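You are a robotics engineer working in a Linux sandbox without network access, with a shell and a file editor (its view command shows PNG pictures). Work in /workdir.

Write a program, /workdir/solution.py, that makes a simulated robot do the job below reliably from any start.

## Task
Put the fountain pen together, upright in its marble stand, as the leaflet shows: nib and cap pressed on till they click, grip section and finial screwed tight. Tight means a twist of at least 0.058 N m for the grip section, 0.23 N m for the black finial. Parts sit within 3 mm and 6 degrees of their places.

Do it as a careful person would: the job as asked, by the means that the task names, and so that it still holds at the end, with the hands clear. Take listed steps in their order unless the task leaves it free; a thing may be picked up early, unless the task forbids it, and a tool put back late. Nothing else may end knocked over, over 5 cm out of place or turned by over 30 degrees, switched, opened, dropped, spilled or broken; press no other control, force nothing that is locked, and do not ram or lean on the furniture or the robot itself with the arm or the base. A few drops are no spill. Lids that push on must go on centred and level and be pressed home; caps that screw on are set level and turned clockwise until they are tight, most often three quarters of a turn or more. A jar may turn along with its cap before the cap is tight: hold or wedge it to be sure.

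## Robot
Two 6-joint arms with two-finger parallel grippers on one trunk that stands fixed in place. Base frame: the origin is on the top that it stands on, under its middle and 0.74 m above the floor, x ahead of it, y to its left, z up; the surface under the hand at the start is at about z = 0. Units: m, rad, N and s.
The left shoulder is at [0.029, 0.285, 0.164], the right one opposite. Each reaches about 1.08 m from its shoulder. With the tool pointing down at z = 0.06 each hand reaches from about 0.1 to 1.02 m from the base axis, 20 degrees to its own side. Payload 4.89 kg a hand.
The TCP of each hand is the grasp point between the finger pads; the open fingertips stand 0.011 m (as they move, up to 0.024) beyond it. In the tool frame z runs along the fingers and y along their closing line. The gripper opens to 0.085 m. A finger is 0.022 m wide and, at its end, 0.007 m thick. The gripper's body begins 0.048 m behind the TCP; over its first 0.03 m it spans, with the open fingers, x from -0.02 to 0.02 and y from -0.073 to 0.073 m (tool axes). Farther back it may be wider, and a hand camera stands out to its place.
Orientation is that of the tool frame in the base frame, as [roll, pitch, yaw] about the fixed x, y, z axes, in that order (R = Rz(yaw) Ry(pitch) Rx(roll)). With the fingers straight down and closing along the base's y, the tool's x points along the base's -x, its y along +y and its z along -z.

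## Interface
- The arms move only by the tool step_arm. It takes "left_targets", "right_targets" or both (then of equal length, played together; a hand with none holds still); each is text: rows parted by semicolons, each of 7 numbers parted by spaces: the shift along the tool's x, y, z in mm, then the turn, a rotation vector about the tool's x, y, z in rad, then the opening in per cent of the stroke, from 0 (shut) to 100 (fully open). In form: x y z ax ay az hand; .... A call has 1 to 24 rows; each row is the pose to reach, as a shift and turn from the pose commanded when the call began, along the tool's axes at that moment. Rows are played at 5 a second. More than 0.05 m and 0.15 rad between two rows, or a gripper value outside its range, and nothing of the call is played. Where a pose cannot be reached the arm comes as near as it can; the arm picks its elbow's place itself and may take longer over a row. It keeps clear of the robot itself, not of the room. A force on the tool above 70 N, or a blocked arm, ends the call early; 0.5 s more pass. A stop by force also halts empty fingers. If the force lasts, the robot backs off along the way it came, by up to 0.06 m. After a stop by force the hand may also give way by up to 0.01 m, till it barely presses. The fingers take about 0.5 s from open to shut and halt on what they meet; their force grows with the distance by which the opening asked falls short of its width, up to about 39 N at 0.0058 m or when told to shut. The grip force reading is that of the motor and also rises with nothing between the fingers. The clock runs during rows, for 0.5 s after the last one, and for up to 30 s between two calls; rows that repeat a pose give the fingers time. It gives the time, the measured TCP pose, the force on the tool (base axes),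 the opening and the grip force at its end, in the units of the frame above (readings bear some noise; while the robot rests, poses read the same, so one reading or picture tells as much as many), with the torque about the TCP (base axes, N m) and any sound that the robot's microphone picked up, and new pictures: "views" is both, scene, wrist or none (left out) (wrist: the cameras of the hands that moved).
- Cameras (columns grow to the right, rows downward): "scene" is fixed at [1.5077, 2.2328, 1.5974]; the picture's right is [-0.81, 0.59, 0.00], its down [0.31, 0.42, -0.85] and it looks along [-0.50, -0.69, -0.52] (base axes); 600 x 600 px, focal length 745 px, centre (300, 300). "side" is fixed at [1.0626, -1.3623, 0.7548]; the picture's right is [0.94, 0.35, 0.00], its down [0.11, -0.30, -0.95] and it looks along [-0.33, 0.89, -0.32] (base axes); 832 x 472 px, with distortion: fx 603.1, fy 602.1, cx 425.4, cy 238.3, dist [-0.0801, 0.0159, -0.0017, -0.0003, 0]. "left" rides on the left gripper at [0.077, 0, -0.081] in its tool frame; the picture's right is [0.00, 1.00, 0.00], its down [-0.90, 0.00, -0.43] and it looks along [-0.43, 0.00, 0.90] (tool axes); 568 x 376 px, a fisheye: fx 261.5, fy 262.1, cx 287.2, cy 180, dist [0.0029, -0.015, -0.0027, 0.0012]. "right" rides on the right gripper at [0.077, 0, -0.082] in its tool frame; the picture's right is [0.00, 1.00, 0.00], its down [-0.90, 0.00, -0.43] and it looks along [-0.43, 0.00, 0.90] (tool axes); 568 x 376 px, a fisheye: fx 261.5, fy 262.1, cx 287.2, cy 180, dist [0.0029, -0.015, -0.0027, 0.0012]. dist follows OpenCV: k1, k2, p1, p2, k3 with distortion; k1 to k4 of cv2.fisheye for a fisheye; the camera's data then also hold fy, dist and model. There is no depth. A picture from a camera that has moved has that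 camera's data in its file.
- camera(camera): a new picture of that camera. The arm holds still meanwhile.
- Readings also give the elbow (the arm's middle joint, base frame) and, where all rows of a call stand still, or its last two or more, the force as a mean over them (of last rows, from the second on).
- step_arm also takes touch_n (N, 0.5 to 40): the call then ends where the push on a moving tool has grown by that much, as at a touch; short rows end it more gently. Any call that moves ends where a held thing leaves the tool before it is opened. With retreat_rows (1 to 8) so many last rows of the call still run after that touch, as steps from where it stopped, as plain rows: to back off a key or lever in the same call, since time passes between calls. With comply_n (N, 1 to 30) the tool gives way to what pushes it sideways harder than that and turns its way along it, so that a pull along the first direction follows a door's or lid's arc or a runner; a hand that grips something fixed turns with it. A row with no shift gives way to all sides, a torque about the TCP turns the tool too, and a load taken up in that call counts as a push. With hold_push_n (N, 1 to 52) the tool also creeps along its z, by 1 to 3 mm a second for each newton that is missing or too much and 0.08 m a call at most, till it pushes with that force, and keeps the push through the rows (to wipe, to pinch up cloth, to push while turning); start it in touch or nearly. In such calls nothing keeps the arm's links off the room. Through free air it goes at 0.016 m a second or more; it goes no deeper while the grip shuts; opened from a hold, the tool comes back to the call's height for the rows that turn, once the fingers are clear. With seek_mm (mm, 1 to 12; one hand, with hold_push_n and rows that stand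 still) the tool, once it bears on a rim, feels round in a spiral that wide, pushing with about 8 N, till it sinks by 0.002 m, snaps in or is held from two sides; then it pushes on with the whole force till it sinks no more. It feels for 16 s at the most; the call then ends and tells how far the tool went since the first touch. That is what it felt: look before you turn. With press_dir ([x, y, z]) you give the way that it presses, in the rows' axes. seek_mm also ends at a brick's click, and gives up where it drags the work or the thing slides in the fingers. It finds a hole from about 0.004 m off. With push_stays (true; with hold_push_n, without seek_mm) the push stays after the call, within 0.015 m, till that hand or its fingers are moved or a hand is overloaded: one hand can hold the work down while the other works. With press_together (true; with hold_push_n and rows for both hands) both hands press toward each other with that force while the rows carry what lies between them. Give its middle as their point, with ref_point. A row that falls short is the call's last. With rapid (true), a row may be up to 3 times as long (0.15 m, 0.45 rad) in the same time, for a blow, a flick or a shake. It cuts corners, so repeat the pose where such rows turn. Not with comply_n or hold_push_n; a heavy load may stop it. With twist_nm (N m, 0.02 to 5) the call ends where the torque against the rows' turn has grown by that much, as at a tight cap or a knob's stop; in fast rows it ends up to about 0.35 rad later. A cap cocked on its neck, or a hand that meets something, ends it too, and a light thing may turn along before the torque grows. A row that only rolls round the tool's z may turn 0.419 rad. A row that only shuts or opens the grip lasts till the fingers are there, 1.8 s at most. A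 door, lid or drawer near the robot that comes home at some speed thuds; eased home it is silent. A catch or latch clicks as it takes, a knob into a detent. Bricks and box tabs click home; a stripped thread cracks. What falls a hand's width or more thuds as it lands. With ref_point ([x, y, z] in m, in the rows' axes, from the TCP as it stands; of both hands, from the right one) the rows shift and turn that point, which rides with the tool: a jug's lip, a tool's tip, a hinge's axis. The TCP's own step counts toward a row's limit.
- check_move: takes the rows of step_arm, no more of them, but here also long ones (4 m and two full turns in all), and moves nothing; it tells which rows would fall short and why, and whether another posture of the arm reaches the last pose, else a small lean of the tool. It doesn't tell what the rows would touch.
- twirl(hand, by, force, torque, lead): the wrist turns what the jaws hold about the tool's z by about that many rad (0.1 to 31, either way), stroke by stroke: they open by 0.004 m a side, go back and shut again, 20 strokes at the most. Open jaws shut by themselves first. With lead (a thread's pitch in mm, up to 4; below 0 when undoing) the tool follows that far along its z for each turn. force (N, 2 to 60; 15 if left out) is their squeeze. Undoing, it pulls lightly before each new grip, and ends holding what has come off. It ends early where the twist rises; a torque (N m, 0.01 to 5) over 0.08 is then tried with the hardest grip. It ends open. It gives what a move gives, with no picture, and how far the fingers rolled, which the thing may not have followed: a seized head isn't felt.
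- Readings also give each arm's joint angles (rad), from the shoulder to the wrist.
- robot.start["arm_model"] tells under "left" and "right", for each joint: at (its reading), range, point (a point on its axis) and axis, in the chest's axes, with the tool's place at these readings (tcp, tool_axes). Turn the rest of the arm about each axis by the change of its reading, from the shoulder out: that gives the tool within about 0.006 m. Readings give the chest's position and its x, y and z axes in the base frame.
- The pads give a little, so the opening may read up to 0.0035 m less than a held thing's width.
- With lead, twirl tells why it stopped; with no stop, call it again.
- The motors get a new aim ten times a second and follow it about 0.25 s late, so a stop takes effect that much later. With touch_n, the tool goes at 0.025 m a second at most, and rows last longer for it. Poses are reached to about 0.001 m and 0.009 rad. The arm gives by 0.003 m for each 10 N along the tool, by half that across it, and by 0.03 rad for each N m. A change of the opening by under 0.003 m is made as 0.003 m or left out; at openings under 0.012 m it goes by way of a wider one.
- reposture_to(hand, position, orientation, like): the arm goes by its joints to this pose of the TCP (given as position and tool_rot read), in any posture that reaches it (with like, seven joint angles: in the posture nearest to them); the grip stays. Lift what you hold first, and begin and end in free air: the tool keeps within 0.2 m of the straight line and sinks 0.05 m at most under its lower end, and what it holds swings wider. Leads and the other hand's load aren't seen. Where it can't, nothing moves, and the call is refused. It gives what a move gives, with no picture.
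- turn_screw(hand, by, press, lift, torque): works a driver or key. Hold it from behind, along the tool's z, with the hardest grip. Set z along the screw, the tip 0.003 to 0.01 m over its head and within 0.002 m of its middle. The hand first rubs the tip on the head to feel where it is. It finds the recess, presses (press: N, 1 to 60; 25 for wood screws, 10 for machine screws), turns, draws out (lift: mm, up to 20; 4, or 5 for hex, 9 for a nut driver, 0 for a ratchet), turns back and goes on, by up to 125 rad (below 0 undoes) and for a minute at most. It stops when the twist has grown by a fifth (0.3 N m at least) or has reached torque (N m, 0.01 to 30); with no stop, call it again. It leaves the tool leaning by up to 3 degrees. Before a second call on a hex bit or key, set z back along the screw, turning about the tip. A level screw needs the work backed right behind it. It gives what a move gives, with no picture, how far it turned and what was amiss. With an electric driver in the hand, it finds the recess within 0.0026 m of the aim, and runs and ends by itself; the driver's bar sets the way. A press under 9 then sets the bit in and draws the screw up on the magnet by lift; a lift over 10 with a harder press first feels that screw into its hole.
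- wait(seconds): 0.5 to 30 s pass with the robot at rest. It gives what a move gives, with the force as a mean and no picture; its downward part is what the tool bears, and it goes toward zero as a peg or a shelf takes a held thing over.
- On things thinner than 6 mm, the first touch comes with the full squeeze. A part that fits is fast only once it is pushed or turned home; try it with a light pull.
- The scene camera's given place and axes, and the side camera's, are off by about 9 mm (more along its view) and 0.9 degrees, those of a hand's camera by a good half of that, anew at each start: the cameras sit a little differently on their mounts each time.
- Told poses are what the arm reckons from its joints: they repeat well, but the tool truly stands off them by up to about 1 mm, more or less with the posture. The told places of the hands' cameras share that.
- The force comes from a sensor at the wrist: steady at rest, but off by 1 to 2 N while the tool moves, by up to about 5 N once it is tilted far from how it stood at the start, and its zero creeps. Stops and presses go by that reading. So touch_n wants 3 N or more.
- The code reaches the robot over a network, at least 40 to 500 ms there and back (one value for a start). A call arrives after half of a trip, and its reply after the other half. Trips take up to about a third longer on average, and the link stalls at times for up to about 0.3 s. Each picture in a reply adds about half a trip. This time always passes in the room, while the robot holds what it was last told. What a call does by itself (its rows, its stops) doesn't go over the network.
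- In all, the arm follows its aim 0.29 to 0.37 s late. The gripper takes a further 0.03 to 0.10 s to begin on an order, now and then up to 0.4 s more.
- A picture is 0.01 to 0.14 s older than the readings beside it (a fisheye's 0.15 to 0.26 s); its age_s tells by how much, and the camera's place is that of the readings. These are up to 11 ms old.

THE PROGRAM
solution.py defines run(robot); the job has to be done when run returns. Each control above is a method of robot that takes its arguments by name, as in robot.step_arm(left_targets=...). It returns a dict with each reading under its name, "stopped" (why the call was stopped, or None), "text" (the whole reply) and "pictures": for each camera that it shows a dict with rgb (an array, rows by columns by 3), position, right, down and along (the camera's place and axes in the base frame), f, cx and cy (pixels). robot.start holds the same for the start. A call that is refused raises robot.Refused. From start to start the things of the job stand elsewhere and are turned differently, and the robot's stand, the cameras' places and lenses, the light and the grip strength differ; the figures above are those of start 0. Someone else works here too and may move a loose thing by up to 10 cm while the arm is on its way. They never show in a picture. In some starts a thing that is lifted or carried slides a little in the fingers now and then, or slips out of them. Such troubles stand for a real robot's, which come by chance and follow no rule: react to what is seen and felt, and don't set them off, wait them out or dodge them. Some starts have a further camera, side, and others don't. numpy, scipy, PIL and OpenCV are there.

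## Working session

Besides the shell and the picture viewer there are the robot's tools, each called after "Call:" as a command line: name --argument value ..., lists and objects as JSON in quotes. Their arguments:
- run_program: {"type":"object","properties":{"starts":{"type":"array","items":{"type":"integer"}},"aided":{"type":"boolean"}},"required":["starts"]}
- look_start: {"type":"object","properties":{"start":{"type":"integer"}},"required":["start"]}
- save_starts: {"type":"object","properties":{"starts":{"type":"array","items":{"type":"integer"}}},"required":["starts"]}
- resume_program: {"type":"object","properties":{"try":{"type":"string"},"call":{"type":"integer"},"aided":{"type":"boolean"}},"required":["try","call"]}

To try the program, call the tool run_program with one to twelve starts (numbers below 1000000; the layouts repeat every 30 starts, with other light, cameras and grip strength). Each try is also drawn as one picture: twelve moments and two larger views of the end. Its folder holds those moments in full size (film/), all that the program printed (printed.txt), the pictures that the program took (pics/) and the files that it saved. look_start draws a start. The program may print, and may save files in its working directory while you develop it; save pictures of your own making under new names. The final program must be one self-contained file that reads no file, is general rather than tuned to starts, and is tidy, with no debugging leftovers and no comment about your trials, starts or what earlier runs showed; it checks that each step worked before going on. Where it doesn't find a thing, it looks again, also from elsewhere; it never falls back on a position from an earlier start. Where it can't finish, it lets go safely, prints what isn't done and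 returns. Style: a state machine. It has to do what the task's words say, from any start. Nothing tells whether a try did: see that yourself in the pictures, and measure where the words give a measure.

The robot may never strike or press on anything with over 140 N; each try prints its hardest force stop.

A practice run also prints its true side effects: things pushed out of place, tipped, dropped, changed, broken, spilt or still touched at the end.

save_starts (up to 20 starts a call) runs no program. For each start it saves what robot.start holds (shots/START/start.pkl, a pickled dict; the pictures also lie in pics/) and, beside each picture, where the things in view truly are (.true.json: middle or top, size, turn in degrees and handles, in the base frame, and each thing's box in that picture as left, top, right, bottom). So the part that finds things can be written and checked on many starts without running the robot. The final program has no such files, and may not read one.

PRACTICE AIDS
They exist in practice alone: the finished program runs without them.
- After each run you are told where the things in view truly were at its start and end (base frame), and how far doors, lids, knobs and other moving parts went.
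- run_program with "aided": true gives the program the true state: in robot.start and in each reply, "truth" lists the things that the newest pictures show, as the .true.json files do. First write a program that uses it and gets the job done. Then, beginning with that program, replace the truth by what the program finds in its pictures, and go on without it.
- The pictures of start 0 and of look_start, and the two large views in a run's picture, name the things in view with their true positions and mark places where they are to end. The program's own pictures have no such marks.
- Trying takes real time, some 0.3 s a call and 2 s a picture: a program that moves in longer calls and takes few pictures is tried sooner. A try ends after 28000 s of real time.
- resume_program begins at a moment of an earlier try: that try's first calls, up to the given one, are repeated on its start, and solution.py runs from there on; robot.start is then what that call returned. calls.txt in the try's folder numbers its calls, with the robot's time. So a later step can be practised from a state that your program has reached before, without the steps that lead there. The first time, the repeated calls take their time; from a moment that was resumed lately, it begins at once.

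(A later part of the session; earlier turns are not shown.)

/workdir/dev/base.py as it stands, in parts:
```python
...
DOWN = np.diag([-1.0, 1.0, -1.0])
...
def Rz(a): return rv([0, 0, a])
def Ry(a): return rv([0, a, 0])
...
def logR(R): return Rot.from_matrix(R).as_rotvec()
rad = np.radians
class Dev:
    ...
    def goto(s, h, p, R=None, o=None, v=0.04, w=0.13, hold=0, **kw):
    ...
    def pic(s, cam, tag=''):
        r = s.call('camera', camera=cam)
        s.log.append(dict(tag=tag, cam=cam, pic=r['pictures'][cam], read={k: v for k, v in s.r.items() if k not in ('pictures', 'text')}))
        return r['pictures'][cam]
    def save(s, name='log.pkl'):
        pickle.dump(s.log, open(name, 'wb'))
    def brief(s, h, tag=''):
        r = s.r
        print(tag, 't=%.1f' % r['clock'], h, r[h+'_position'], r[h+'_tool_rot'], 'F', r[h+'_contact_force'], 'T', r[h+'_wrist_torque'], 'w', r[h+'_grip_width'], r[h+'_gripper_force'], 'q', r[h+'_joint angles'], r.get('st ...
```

View /workdir/tmp/a.png

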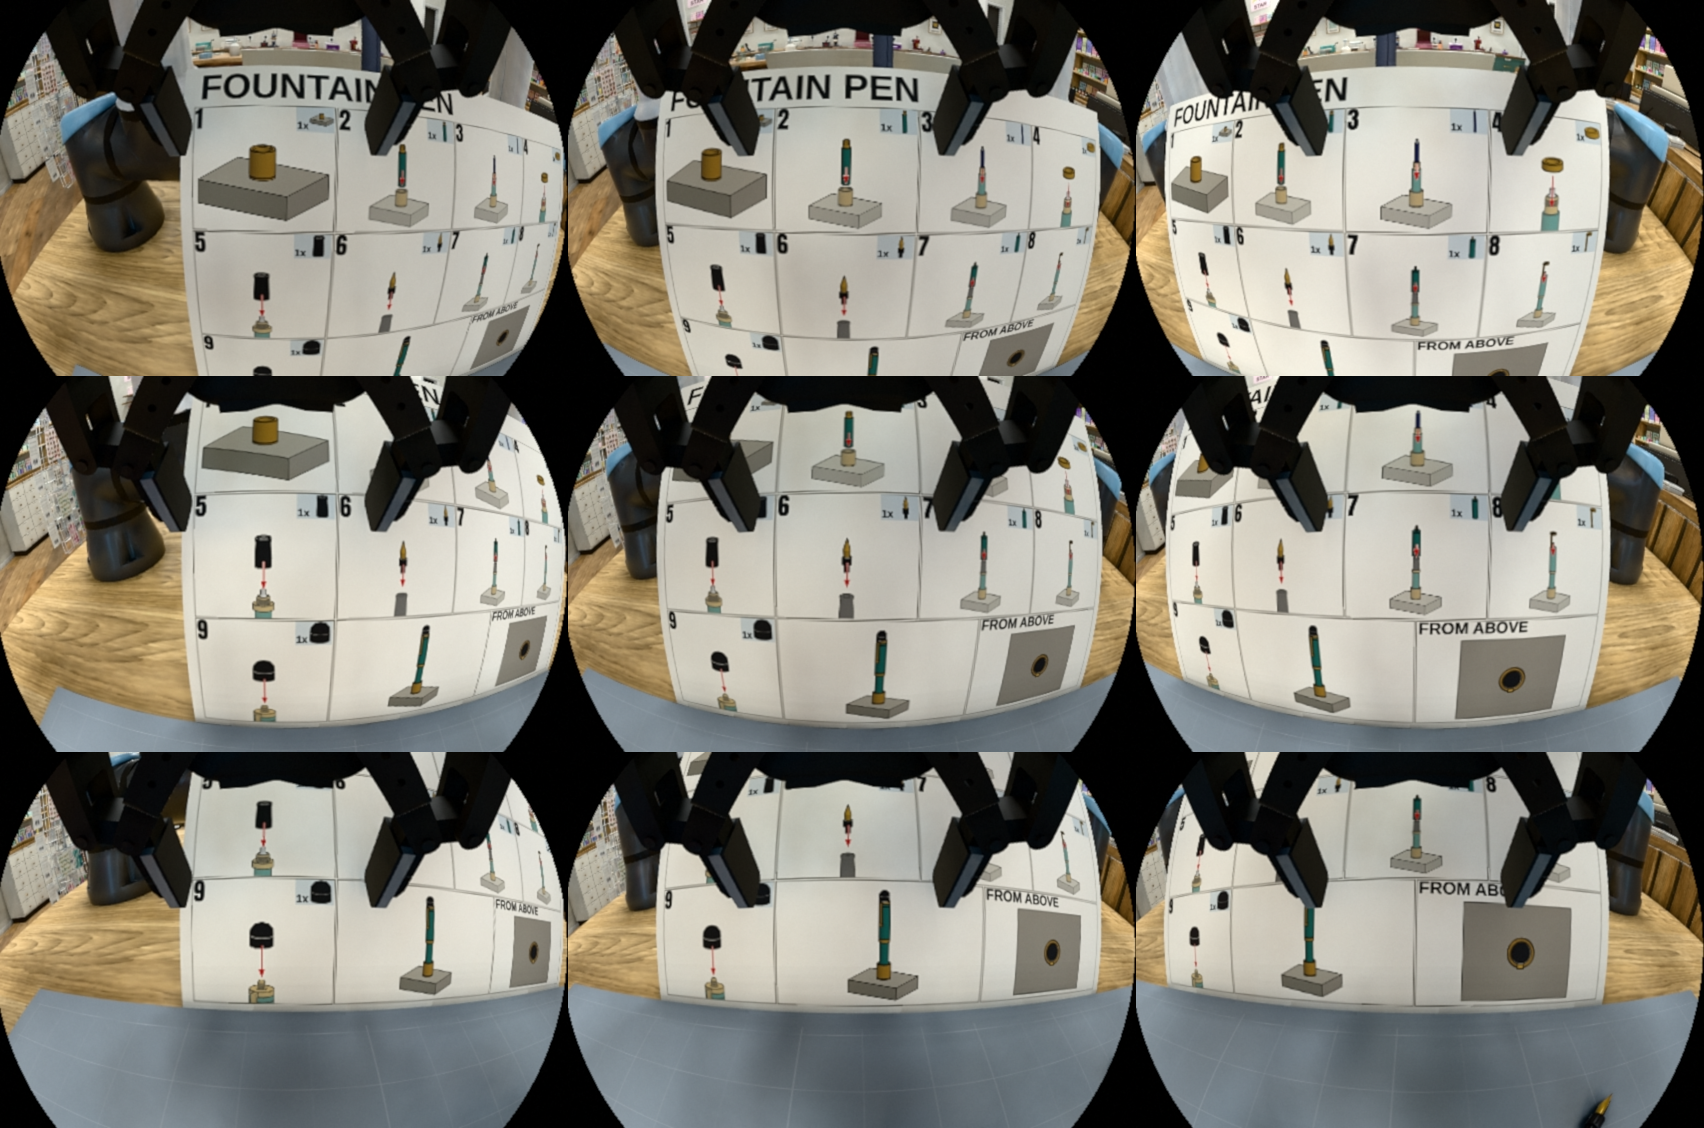

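```bash
cd /workdir && python3 - <<'E'
import pickle,numpy as np,cv2
from PIL import Image
L=pickle.load(open('/workdir/runs/004_start0/log.pkl','rb'))
ims=[np.ascontiguousarray(np.rot90(l['pic']['rgb'],2)) for l in L]
def c(i,x,y,w=40,h=64,s=5): return cv2.resize(ims[i][max(y-h,0):max(y-h,0)+2*h,x-w:x+w],None,fx=s,fy=s,interpolation=cv2.INTER_CUBIC)
W=np.vstack([np.hstack([c(2,278,180),c(1,280,180),c(0,262,180),c(11,262,90)]),
 np.hstack([c(10,280,85),c(6,280,180),c(7,265,180),c(10,313,200)])])
Image.fromarray(W).save('/workdir/tmp/a.png')
W=np.hstack([c(11,262,200),c(8,232,200,60),c(5,250,140,30,32,10)])
Image.fromarray(W).save('/workdir/tmp/b.png')
E
```

```text
(no output)
```

View /workdir/tmp/a.png

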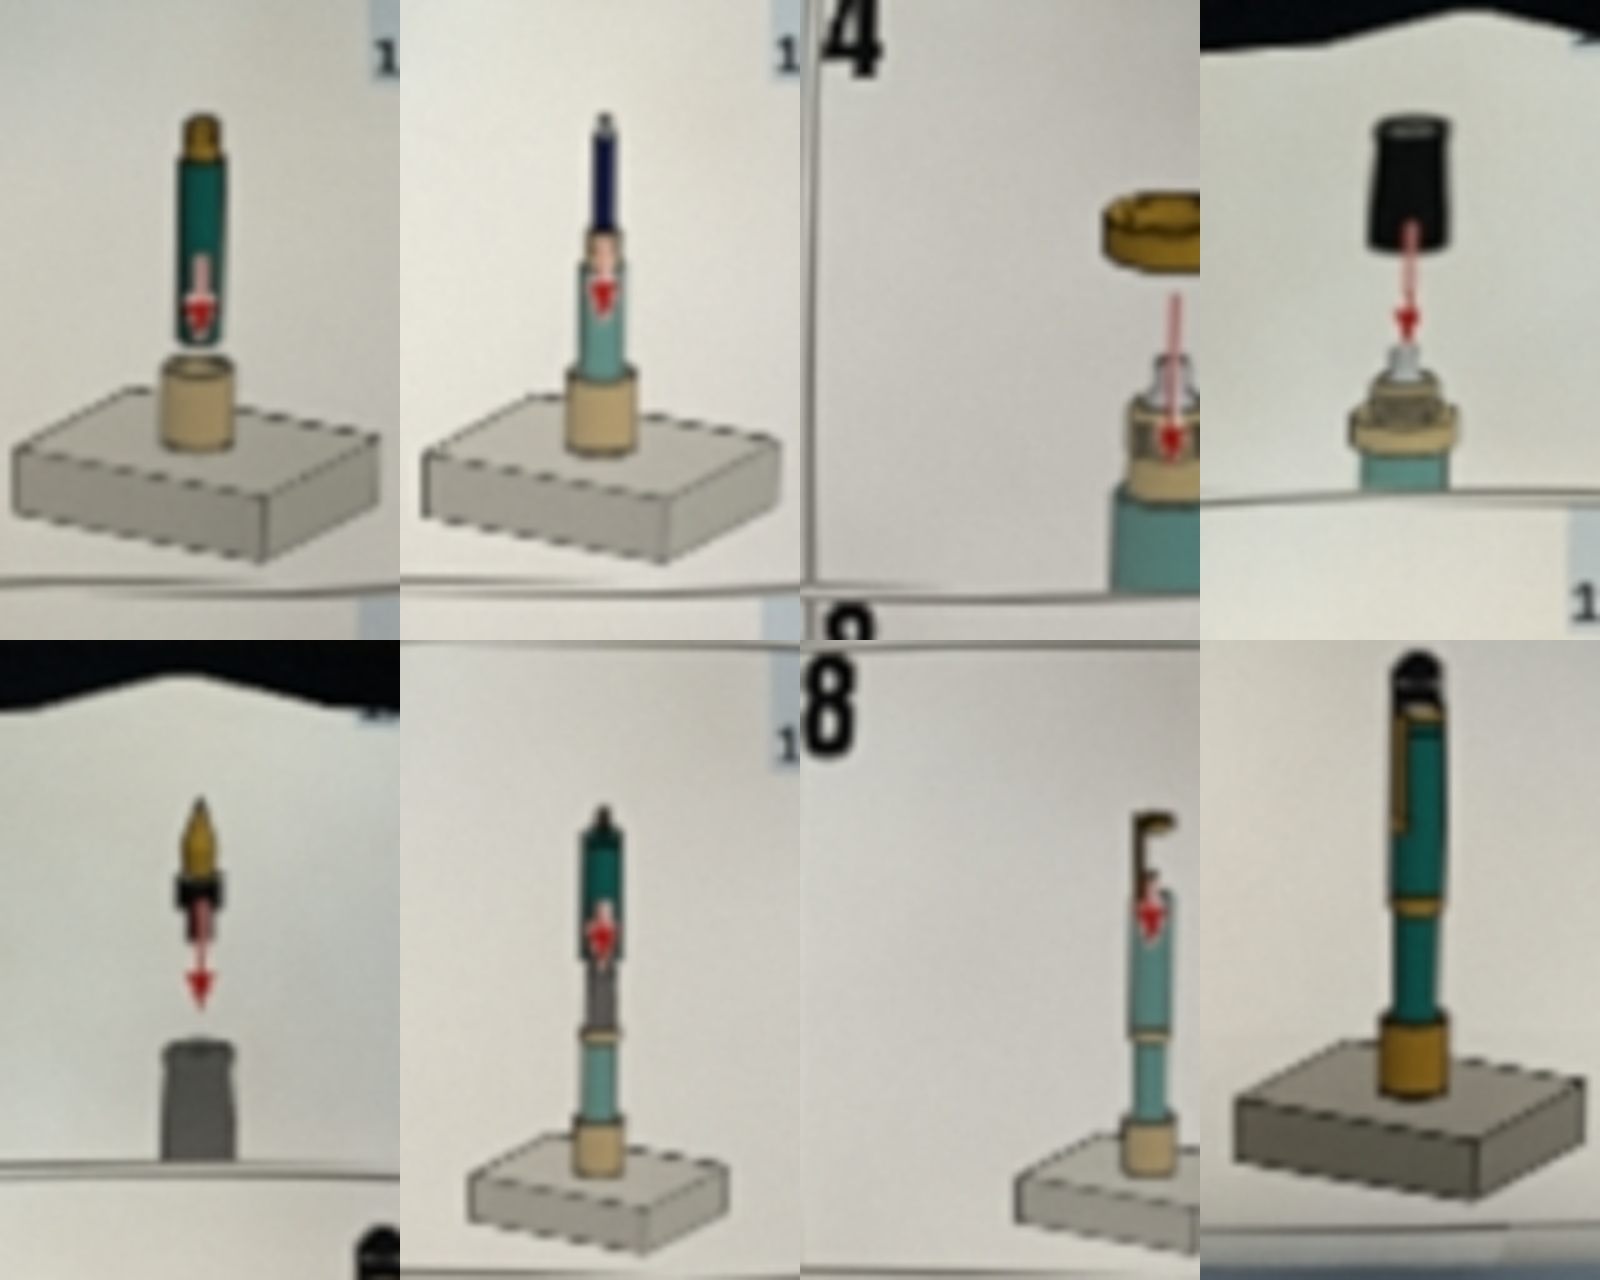

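View /workdir/tmp/b.png

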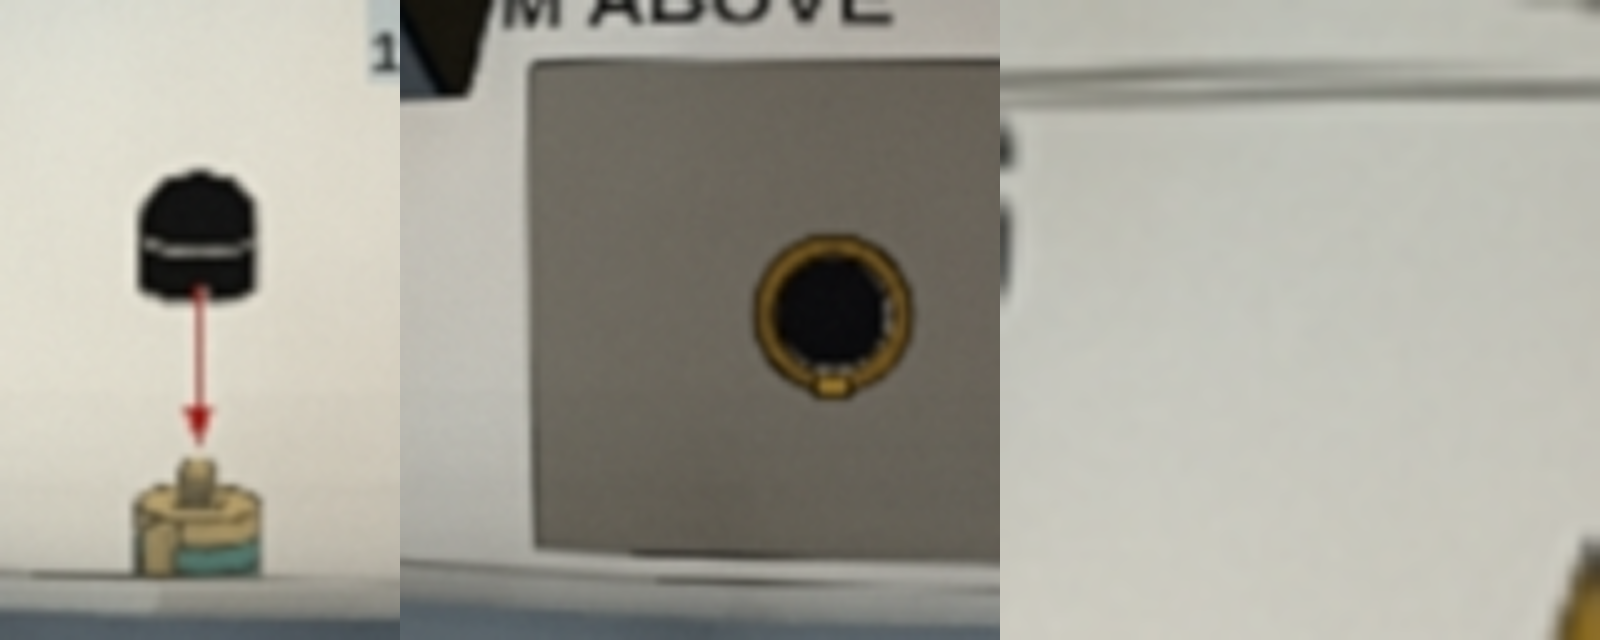

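View /workdir/runs/004_start0/film.png

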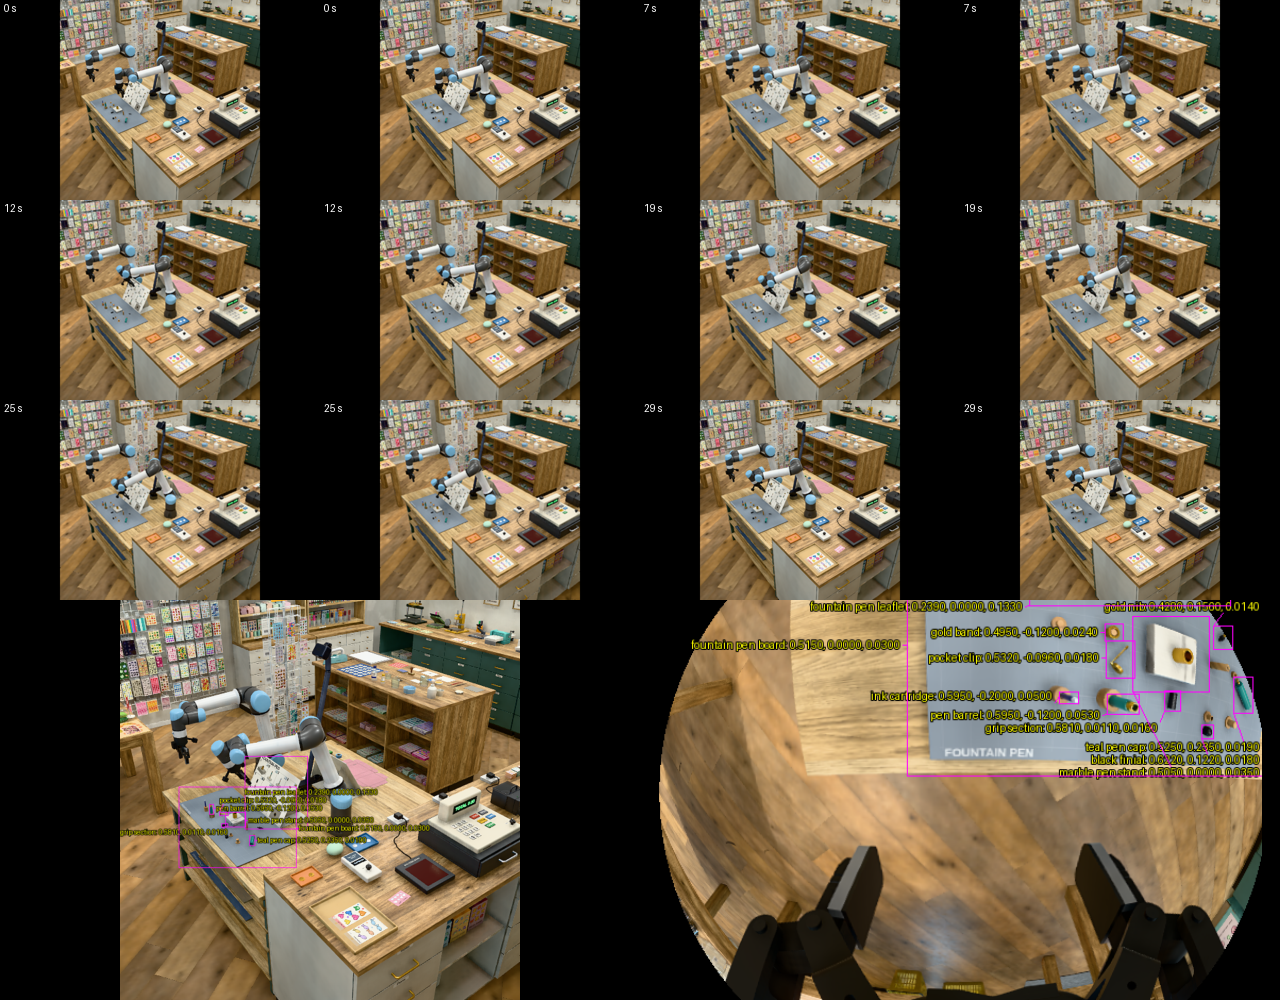

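```bash
cd /workdir
cat > dev/kin.py <<'E'
import numpy as np
from base import *
class Kin:
    """UR-type arm in the base frame; q = six joint angles."""
    def __init__(s, hand):
        s.m = 1.0 if hand == 'right' else -1.0   # mirror in y
        s.base = np.array([0.06, -0.42, 0.164])
        s.lo = np.array([-2.96706, -1.65806, 0.03491, -1.15192, -2.96706, -3.05433]); s.hi = np.array([2.96706, 1.95477, 2.86234, 4.76475, 2.96706, 3.05433])
    L1, L2, D4, D5, D6 = 0.425, 0.392, 0.134, 0.1, 0.242
    def fk(s, q, full=False):
        q1, q2, q3, q4, q5, q6 = q
        r = np.array([np.cos(q1), np.sin(q1), 0]); l = np.array([-np.sin(q1), np.cos(q1), 0]); z = np.array([0, 0, 1.0])
        e = s.base + s.L1 * (np.sin(q2) * r + np.cos(q2) * z)
        w1 = e + s.L2 * (np.sin(q2 + q3) * r + np.cos(q2 + q3) * z)
        b = q2 + q3 - q4
        a5 = np.cos(b) * r - np.sin(b) * z
        u = -np.sin(b) * r - np.cos(b) * z
        w2 = w1 + s.D4 * l
        w3 = w2 + s.D5 * a5
        tz = np.sin(q5) * u + np.cos(q5) * l * s.SG
        x0 = -a5; y0 = np.cross(tz, x0)
        tx = np.cos(q6) * x0 + np.sin(q6) * y0
        M = np.array([1, s.m, 1.0])
        tx, tz = tx * M, tz * M
        R = np.column_stack([tx, np.cross(tz, tx), tz])
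        p = w3 * M + s.D6 * tz
        if full: return p, R, dict(sh=(s.base + .138 * l) * M, e1=(e + .138 * l) * M, e2=(e + .007 * l) * M, w1=(w1 + .007 * l) * M, w2=w2 * M, w3=w3 * M)
        return p, R
    SG = 1.0
    def ik(s, p, R, flip=1):
        M = np.array([1, s.m, 1.0]); z = np.array([0, 0, 1.0])
        tx, tz = R[:, 0] * M, R[:, 2] * M
        w3 = p * M - s.D6 * tz; d = w3 - s.base
        h = np.hypot(d[0], d[1])
        if h < s.D4 + 0.02: return None
        q1 = np.arctan2(d[1], d[0]) - np.arcsin(s.D4 / h)
        r = np.array([np.cos(q1), np.sin(q1), 0]); l = np.array([-np.sin(q1), np.cos(q1), 0])
        q5 = flip * np.arccos(np.clip(tz @ l * s.SG, -1, 1))
        b = np.arctan2(-flip * (tz @ r), -flip * tz[2])
        a5 = np.cos(b) * r - np.sin(b) * z
        x0 = -a5; y0 = np.cross(tz, x0)
        q6 = np.arctan2(tx @ y0, tx @ x0)
        w = d - s.D5 * a5; a, c = w @ r, w[2]
        c3 = (a * a + c * c - s.L1**2 - s.L2**2) / (2 * s.L1 * s.L2)
        if abs(c3) > 1: return None
        q3 = np.arccos(c3)
        q2 = np.arctan2(a, c) - np.arctan2(s.L2 * np.sin(q3), s.L1 + s.L2 * c3)
        q4 = (q2 + q3 - b - s.lo[3]) % (2 * np.pi) + s.lo[3]
        return np.array([q1, q2, q3, q4, q5, q6])
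def q6of(r, h): return np.delete(np.array(r[h + '_joint angles']), 2)
E
cd dev && python3 - <<'E'
from kin import *
import pickle
L=pickle.load(open('/workdir/runs/004_start0/log.pkl','rb'))
for h in ('left','right'):
  k=Kin(h)
  for l in L[:4]:
    r=l['read']; q=q6of(r,h); p,R=k.fk(q)
    Rm=Rot.from_euler('xyz',r[h+'_tool_rot']).as_matrix()
    print(h,p-r[h+'_position'],logR(R.T@Rm), k.ik(np.array(r[h+'_position']),Rm)-q)
E
```

```text
left [ 0.0001 -0.      0.0002] [-0.0016 -0.      0.0003] [-0.0008 -0.0008  0.0012  0.0008 -0.0011 -0.0009]
left [ 0.0003 -0.0001 -0.0003] [-0.0001 -0.0002 -0.0002] [ 0.0002 -0.0008  0.0001 -0.0007 -0.0003  0.0003]
left [ 0.0001  0.0001 -0.0004] [-0.0021 -0.0001 -0.0009] [-0.0004 -0.0011  0.0006  0.0007 -0.0015  0.001 ]
left [-0.0003  0.0003 -0.0005] [-0.0016  0.0009 -0.0011] [-0.0001 -0.0003 -0.0007  0.0008 -0.0005  0.0017]
right [-0.0007  0.0004  0.0003] [ 0.0004 -0.     -0.0006] [-0.0004  0.0015 -0.001   0.0006  0.0004 -0.001 ]
right [-0.0004 -0.0005  0.0003] [ 0.0004 -0.     -0.0026] [ 0.0011  0.0011 -0.0006  0.0006  0.0004 -0.0015]
right [-0.0007  0.0004  0.0003] [ 0.0004 -0.     -0.0006] [-0.0004  0.0015 -0.001   0.0006  0.0004 -0.001 ]
right [-0.0007  0.0003  0.0003] [ 0.0004 -0.     -0.0006] [-0.0002  0.0015 -0.001   0.0005  0.0004 -0.0008]
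```

```bash
cd /workdir && cat >> dev/base.py <<'E'
def tool(az, tilt, spin=0.0):
    """tool z leaning by tilt from straight down toward azimuth az; spin 0: camera on the low side (behind)"""
    return Rz(rad(az)) @ Ry(-rad(tilt)) @ DOWN @ Rz(rad(spin))
def proj(pic, P):
    d = np.asarray(P) - pic['position']; x = d @ pic['right']; y = d @ pic['down']; z = d @ pic['along']
    r = np.hypot(x, y); th = np.arctan2(r, z); k = pic['dist']; td = th * (1 + k[0] * th**2 + k[1] * th**4 + k[2] * th**6 + k[3] * th**8)
    return np.stack([pic['cx'] + pic['f'] * td * x / r, pic['cy'] + pic['fy'] * td * y / r], -1)
E
cat > solution.py <<'E'
import sys; sys.path.insert(0,'/workdir/dev')
from kin import *
def run(robot):
    d = Dev(robot)
    d.goto('right', [0.55, -0.08, 0.2], DOWN, hold=1); d.brief('right')
    d.goto('left', [0.55, 0.17, 0.28], tool(-90, 0))
    d.goto('left', [0.55, 0.10, 0.22], tool(-90, 70), hold=2); d.brief('left')
    d.pic('left', 'g')
    for yaw, o in ((45, 100), (90, 100), (90, 20), (-45,20), (-90, 20), (-90,0)):
        d.goto('right', [0.55, -0.08, 0.2], Rz(rad(yaw)) @ DOWN, o=o, hold=4); d.brief('right')
        d.pic('left', 'g')
    for o in (0, 10, 20, 30, 50, 75, 100):
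        d.goto('right', [0.55, -0.08, 0.2], Rz(rad(-90)) @ DOWN, o=o, hold=4); d.brief('right')
        d.pic('left', 'o'); d.pic('right', 'own')
    d.goto('left', [0.55, 0.25, 0.3], tool(-90, 0))
    d.goto('right', [0.55, -0.35, 0.3], DOWN)
    parts = dict(nib=[0.428,0.156,0.014], cap=[0.525,0.235,0.019], fin=[0.622,0.122,0.018], grip=[0.581,0.011,0.016], clip=[0.532,-0.096,0.018])
    h = 'left'
    d.goto(h, [0.5, 0.2, 0.2], tool(0, 0), o=60)
    for n, azs in (('nib', (37, -53, -143)), ('cap', (-38, -128, 52)), ('fin', (0, 60))):
        c = np.array(parts[n])
        for az in azs:
            R = tool(az, 30)
            cam = c - 0.075 * tool(az, 35)[:, 2]
            p = cam - R @ [0.077, 0, -0.081]
            p[2] = max(p[2], 0.065)
            d.goto(h, p + [0, 0, 0.07], R); d.goto(h, p, R, hold=2, touch_n=8); d.brief(h, n)
            d.pic(h, n)
            d.goto(h, p + [0, 0, 0.07], R)
    d.save()
E
cd dev; python3 - <<'E'
from kin import *
k=Kin('left')
for az in (-143,-128,-90,0,60): print(az,k.ik(np.array([.5,.15,.07]),tool(az,30)))
print(k.ik(np.array([.55,.1,.22]),tool(-90,70)))
E
```

```text
-143 [ 0.1155  0.373   1.862   1.8391  1.2186 -2.4516]
-128 [ 0.0781  0.3238  1.9618  1.9769  1.1409 -2.2239]
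-90 [ 0.0339  0.2221  2.2239  2.4656  1.0475 -1.5317]
0 [0.376  0.2727 2.3532 3.1188 1.7554 0.3294]
60 [0.5252 0.3498 2.0298 2.3787 2.0944 1.5726]
[-0.0853  0.2016  2.0769  2.0486  0.3589 -1.8158]
```

Call:
run_program --starts '[0]'

```text
start 0: the program ran to its end; ended at 118 s after 73 calls; force stops 0; side effects: none; picture: runs/005_start0/film.png
truly, at the start (base frame, m): pen barrel middle [0.595, -0.12, 0.053], turned 90.0 degrees; ink cartridge middle [0.595, -0.2, 0.05], turned 90.0 degrees; gold band middle [0.495, -0.12, 0.024], turned 90.0 degrees; pocket clip middle [0.532, -0.096, 0.018], turned 49.0 degrees; grip section middle [0.581, 0.011, 0.016], turned 90.0 degrees; gold nib middle [0.428, 0.156, 0.014], turned 37.0 degrees; teal pen cap middle [0.525, 0.235, 0.019], turned 142.0 degrees; black finial middle [0.622, 0.122, 0.018], turned -46.0 degrees; marble pen stand middle [0.505, 0.0, 0.035], turned 90.0 degrees; fountain pen board middle [0.515, 0.0, 0.03], turned 90.0 degrees; fountain pen leaflet middle [0.239, 0.0, 0.133], turned 90.0 degrees
truly, at the end (base frame, m): pen barrel middle [0.595, -0.12, 0.053], turned 90.0 degrees; ink cartridge middle [0.595, -0.2, 0.05], turned 90.0 degrees; gold band middle [0.495, -0.12, 0.024], turned 90.0 degrees; pocket clip middle [0.532, -0.096, 0.018], turned 49.0 degrees; grip section middle [0.581, 0.011, 0.016], turned 90.0 degrees; gold nib middle [0.428, 0.156, 0.014], turned 37.0 degrees; teal pen cap middle [0.525, 0.235, 0.019], turned 142.0 degrees; black finial middle [0.622, 0.122, 0.018], turned -46.0 degrees; marble pen stand middle [0.505, 0.0, 0.035], turned 90.0 degrees; fountain pen board middle [0.515, 0.0, 0.03], turned 90.0 degrees; fountain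 pen leaflet middle [0.239, 0.0, 0.133], turned 90.0 degrees; stamp carousel board middle [0.5, 0.0, -0.239], turned 90.0 degrees
0 right [0.5495, -0.0807, 0.1992] [3.142, 0.0, 1.572] F [-0.1, 0.8, 0.9] T [-0.11, -0.01, 0.0] w 0.0167 0.0 q [0.379, 0.265, 0.0, 1.649, 1.915, 1.571, 1.948]  
 t=34.9 right [0.5501, -0.0798, 0.2] [3.142, 0.0, 1.572] F [-0.8, 0.9, 0.1] T [-0.13, -0.11, 0.01] w 0.0259 0.0 q [0.38, 0.267, 0.0, 1.646, 1.913, 1.571, 1.95]  
 t=36.8 right [0.5501, -0.0798, 0.2] [3.142, 0.0, 1.572] F [-0.7, 1.1, 0.2] T [-0.17, -0.08, 0.02] w 0.0429 0.1 q [0.38, 0.267, 0.0, 1.646, 1.913, 1.571, 1.95]  
 t=38.7 right [0.5501, -0.0798, 0.2] [3.142, 0.0, 1.572] F [-0.9, 0.9, 0.2] T [-0.14, -0.12, 0.02] w 0.064 0.1 q [0.38, 0.267, 0.0, 1.646, 1.913, 1.571, 1.95]  
 t=40.5 right [0.5499, -0.0798, 0.1997] [3.14, -0.004, 1.567] F [-0.6, 0.6, -0.2] T [-0.07, -0.07, 0.02] w 0.0848 0.0 q [0.379, 0.265, 0.0, 1.651, 1.92, 1.567, 1.953]  
nib t=56.3 left [0.4789, 0.1946, 0.0649] [3.14, 0.518, -2.503] F [0.1, 0.4, -0.4] T [0.03, 0.03, -0.03] w 0.0513 0.1 q [0.433, 0.25, 0.0, 2.307, 2.822, 2.023, 1.012]  
STOPPED stopped in row 2 (left hand): the force on the tool changed by as much as was asked; the commanded pose now lies on the row's line, as far along as the tool got
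nib t=64.1 left [0.4662, 0.1047, 0.08] [3.135, 0.527, 2.211] F [-1.4, -0.2, 0.7] T [-0.04, 0.05, 0.04] w 0.0513 0.1 q [0.239, 0.185, 0.0, 2.405, 3.014, 1.25, -0.621] stopped in row 2 (left hand): the force on the tool changed by as much as was asked; the commanded pose now lies on the row's line, as far along as the tool got 
nib t=72.6 left [0.3763, 0.1165, 0.0654] [3.139, 0.525, 0.646] F [-0.1, -0.5, 0.6] T [0.01, -0.02, 0.01] w 0.0513 0.1 q [0.222, 0.183, 0.0, 2.155, 1.981, 1.178, -2.346]  
cap t=81.5 left [0.5757, 0.1957, 0.0644] [3.135, 0.518, 2.477] F [0.3, -0.3, 0.3] T [-0.02, 0.07, 0.02] w 0.0513 0.0 q [0.042, 0.318, 0.0, 2.279, 3.035, 1.285, -0.557]  
cap t=90.2 left [0.4852, 0.1845, 0.0652] [-3.142, 0.525, 0.911] F [0.3, -0.3, 0.9] T [-0.01, 0.0, 0.01] w 0.0513 0.1 q [0.01, 0.279, 0.0, 2.033, 1.977, 1.161, -2.29]  
cap t=101.8 left [0.5643, 0.2859, 0.0652] [-3.138, 0.518, -2.232] F [0.5, 0.6, -0.4] T [0.02, 0.06, 0.0] w 0.0513 0.2 q [0.209, 0.332, 0.0, 2.175, 2.754, 2.032, 1.059]  
fin t=109.4 left [0.6867, 0.1224, 0.0651] [-3.138, 0.523, -3.137] F [0.4, 0.2, -0.1] T [-0.04, 0.06, -0.01] w 0.0513 0.0 q [0.302, 0.564, 0.0, 1.866, 2.934, 1.719, 0.269]  
fin t=117.1 left [0.6541, 0.1777, 0.0651] [3.136, 0.522, -2.096] F [0.0, 0.5, -0.6] T [0.05, 0.0, -0.02] w 0.0513 0.1 q [0.365, 0.565, 0.0, 1.719, 2.37, 2.087, 1.389]
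```

```bash
cd /workdir && cat > dev/view.py <<'E'
import pickle,numpy as np,cv2,glob
from PIL import Image
def load(n):
    return pickle.load(open(glob.glob(f'/workdir/runs/{n:03d}_*/log.pkl')[0],'rb'))
def grid(ims,cols,name='a',labels=None):
    h=max(i.shape[0] for i in ims); w=max(i.shape[1] for i in ims)
    rows=(len(ims)+cols-1)//cols
    W=np.zeros((rows*h,cols*w,3),np.uint8)
    for k,i in enumerate(ims):
        if i.ndim==2: i=np.dstack([i]*3)
        i=np.ascontiguousarray(i).astype(np.uint8).copy()
        if labels: cv2.putText(i,str(labels[k]),(3,14),cv2.FONT_HERSHEY_SIMPLEX,0.45,(255,255,0),1,cv2.LINE_AA)
        W[k//cols*h:k//cols*h+i.shape[0],k%cols*w:k%cols*w+i.shape[1]]=i
    Image.fromarray(W).save(f'/workdir/tmp/{name}.png')
def zoom(im,c,r,s,ry=None):
    ry=ry or r
    M=np.array([[s,0,s*(r-c[0])],[0,s,s*(ry-c[1])]],float)
    return cv2.warpAffine(im,M,(int(2*r*s),int(2*ry*s)),flags=cv2.INTER_CUBIC)
def gam(im,g=0.6): return (255*(im/255.)**g).astype(np.uint8)
E
cd dev && python3 - <<'E'
from view import *
L=load(5)
grid([gam(l['pic']['rgb']) for l in L if l['tag']=='g'][:6],3)
grid([l['pic']['rgb'] for l in L if l['tag'] in('nib','cap','fin')],3,'b')
E
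```

```text
(no output)
```

View /workdir/tmp/a.png

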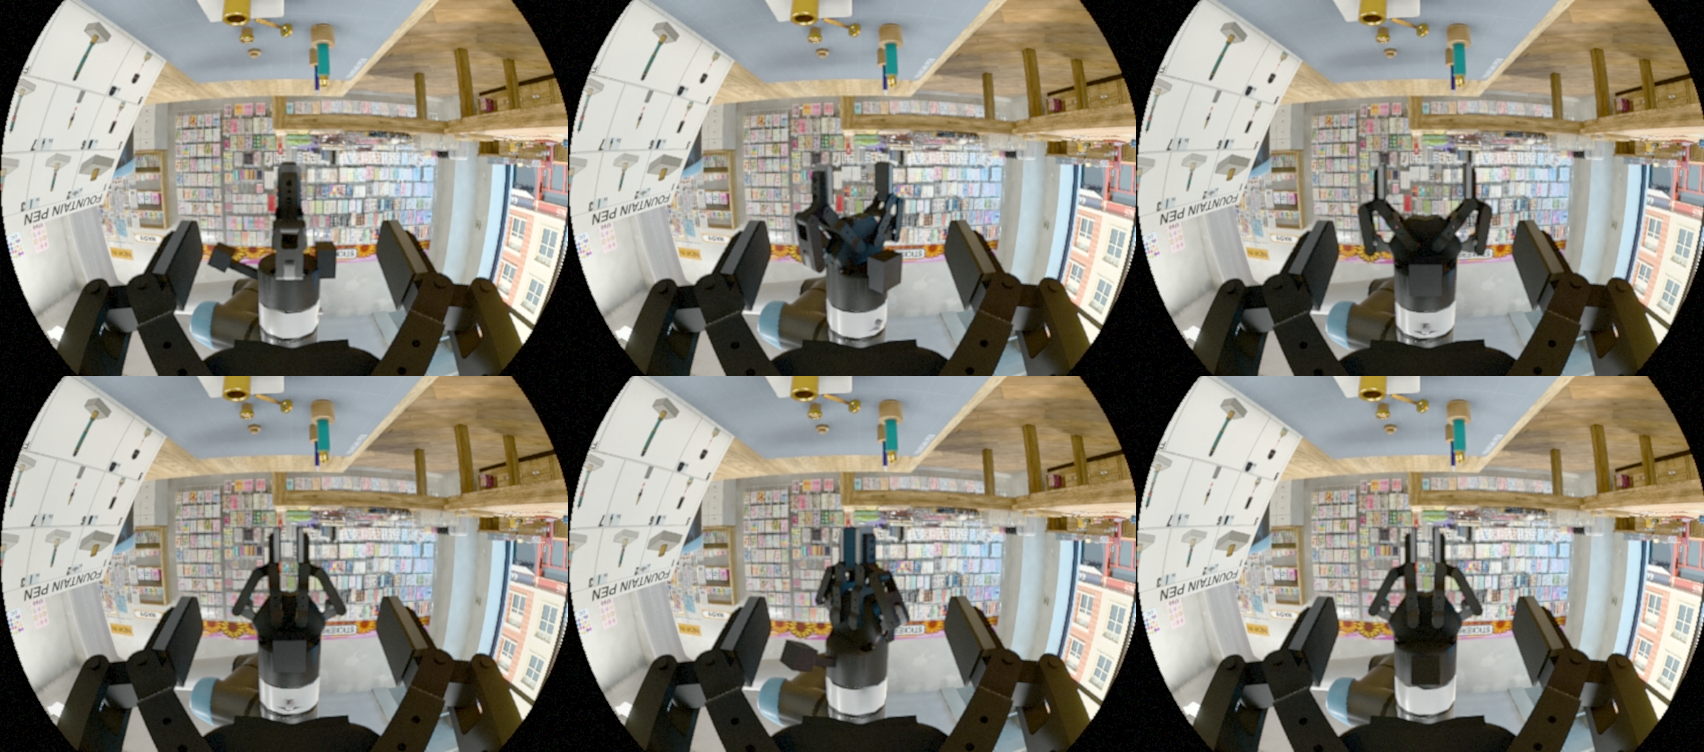

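View /workdir/tmp/b.png

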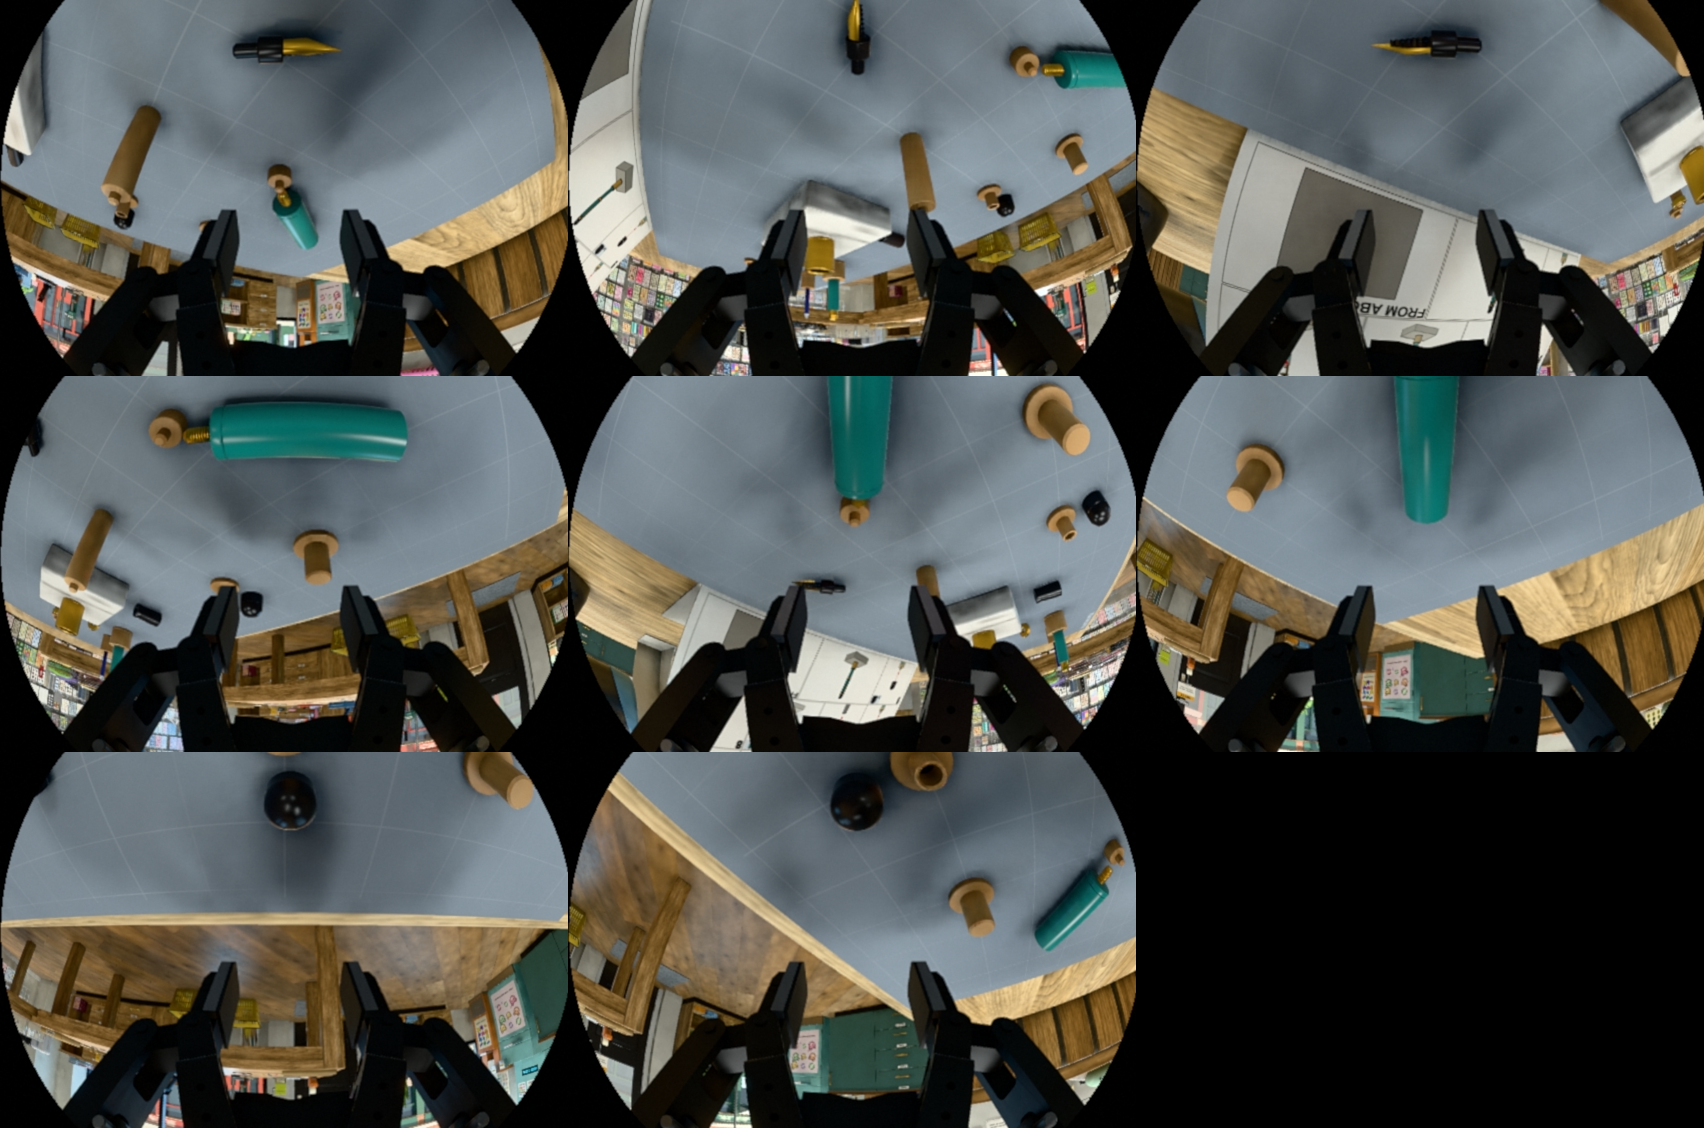

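```bash
cd /workdir && cat > solution.py <<'E'
import sys; sys.path.insert(0,'/workdir/dev')
from kin import *
def run(robot):
    d = Dev(robot)
    S = np.array([0.455, -0.1, 0.0])
    park = dict(left=[0.5, 0.35, 0.33], right=[0.45, -0.5, 0.33])
    def close(h, c, az, tilt, dist, up, tag, zmin=0.06):
        R = tool(az, tilt)
        cam = np.array(c) - dist * tool(az, tilt + 25.5 - up)[:, 2]
        p = cam - R @ [0.077, 0, -0.081]
        p[2] = max(p[2], zmin)
        d.goto(h, [p[0], p[1], 0.17], R); d.goto(h, p, R, hold=2, touch_n=8); d.brief(h, tag)
        d.pic(h, tag)
        d.goto(h, [p[0], p[1], 0.17], R)
    d.goto('right', park['right'], DOWN)
    for h, s in (('left', 1), ('right', -1)):
        for (x, y, z, az, tilt, o) in ((0.1, 0.12, 0.2, 0, 0, 100), (0.05, 0.12, 0.12, -90, 0, 60), (0.03, 0.14, 0.12, -150, 0, 30), (0.04, 0.1, 0.12, 90, 0, 10), (0.1, 0.16, 0.1, 0, 0, 0),
                                    (0.05, 0.1, 0.12, -90, 30, 20), (0.05, 0.0, 0.14, -90, -20, 40), (0.08, 0.0, 0.2, 0, 0, 80)):
            if az == 90: d.goto(h, S + [x, s * y, 0.15], DOWN)
            d.goto(h, S + [x, s * y, z], tool(az * s, tilt), o=o, hold=3); d.brief(h)
            d.pic(h, 'cal')
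        if h == 'left':
            d.goto(h, [0.55, 0.1, 0.17], DOWN, o=100)
            for az in (27, -63, -153):
                close(h, [0.601, 0.1, 0.018], az, 35, 0.065, 15, 'clip')
            close(h, [0.601, 0.1, 0.018], -63, 5, 0.1, 20, 'clip', 0.05)
            close(h, [0.601, 0.1, 0.018], 27, 5, 0.1, 20, 'clip', 0.05)
            close(h, [0.601, 0.1, 0.018], 100, 35, 0.065, 15, 'clip')
        else:
            d.goto(h, [0.6, -0.26, 0.17], DOWN, o=100)
            for az in (16, -74, -30):
                close(h, [0.635, -0.265, 0.016], az, 25, 0.075, 15, 'grip', 0.07)
            close(h, [0.545, -0.22, 0.088], 0, 35, 0.055, 15, 'barrel', 0.125)
            close(h, [0.545, -0.3, 0.08], 0, 35, 0.055, 15, 'cart', 0.12)
            close(h, [0.455, -0.1, 0.061], 90, 30, 0.06, 15, 'socket', 0.1)
            close(h, [0.445, -0.22, 0.024], 90, 30, 0.06, 15, 'band', 0.09)
        d.goto(h, [0.5, -0.1 + s * 0.2, 0.25], DOWN)
        d.goto(h, park[h], DOWN, o=100)
    d.save()
E
```

```text
(no output)
```

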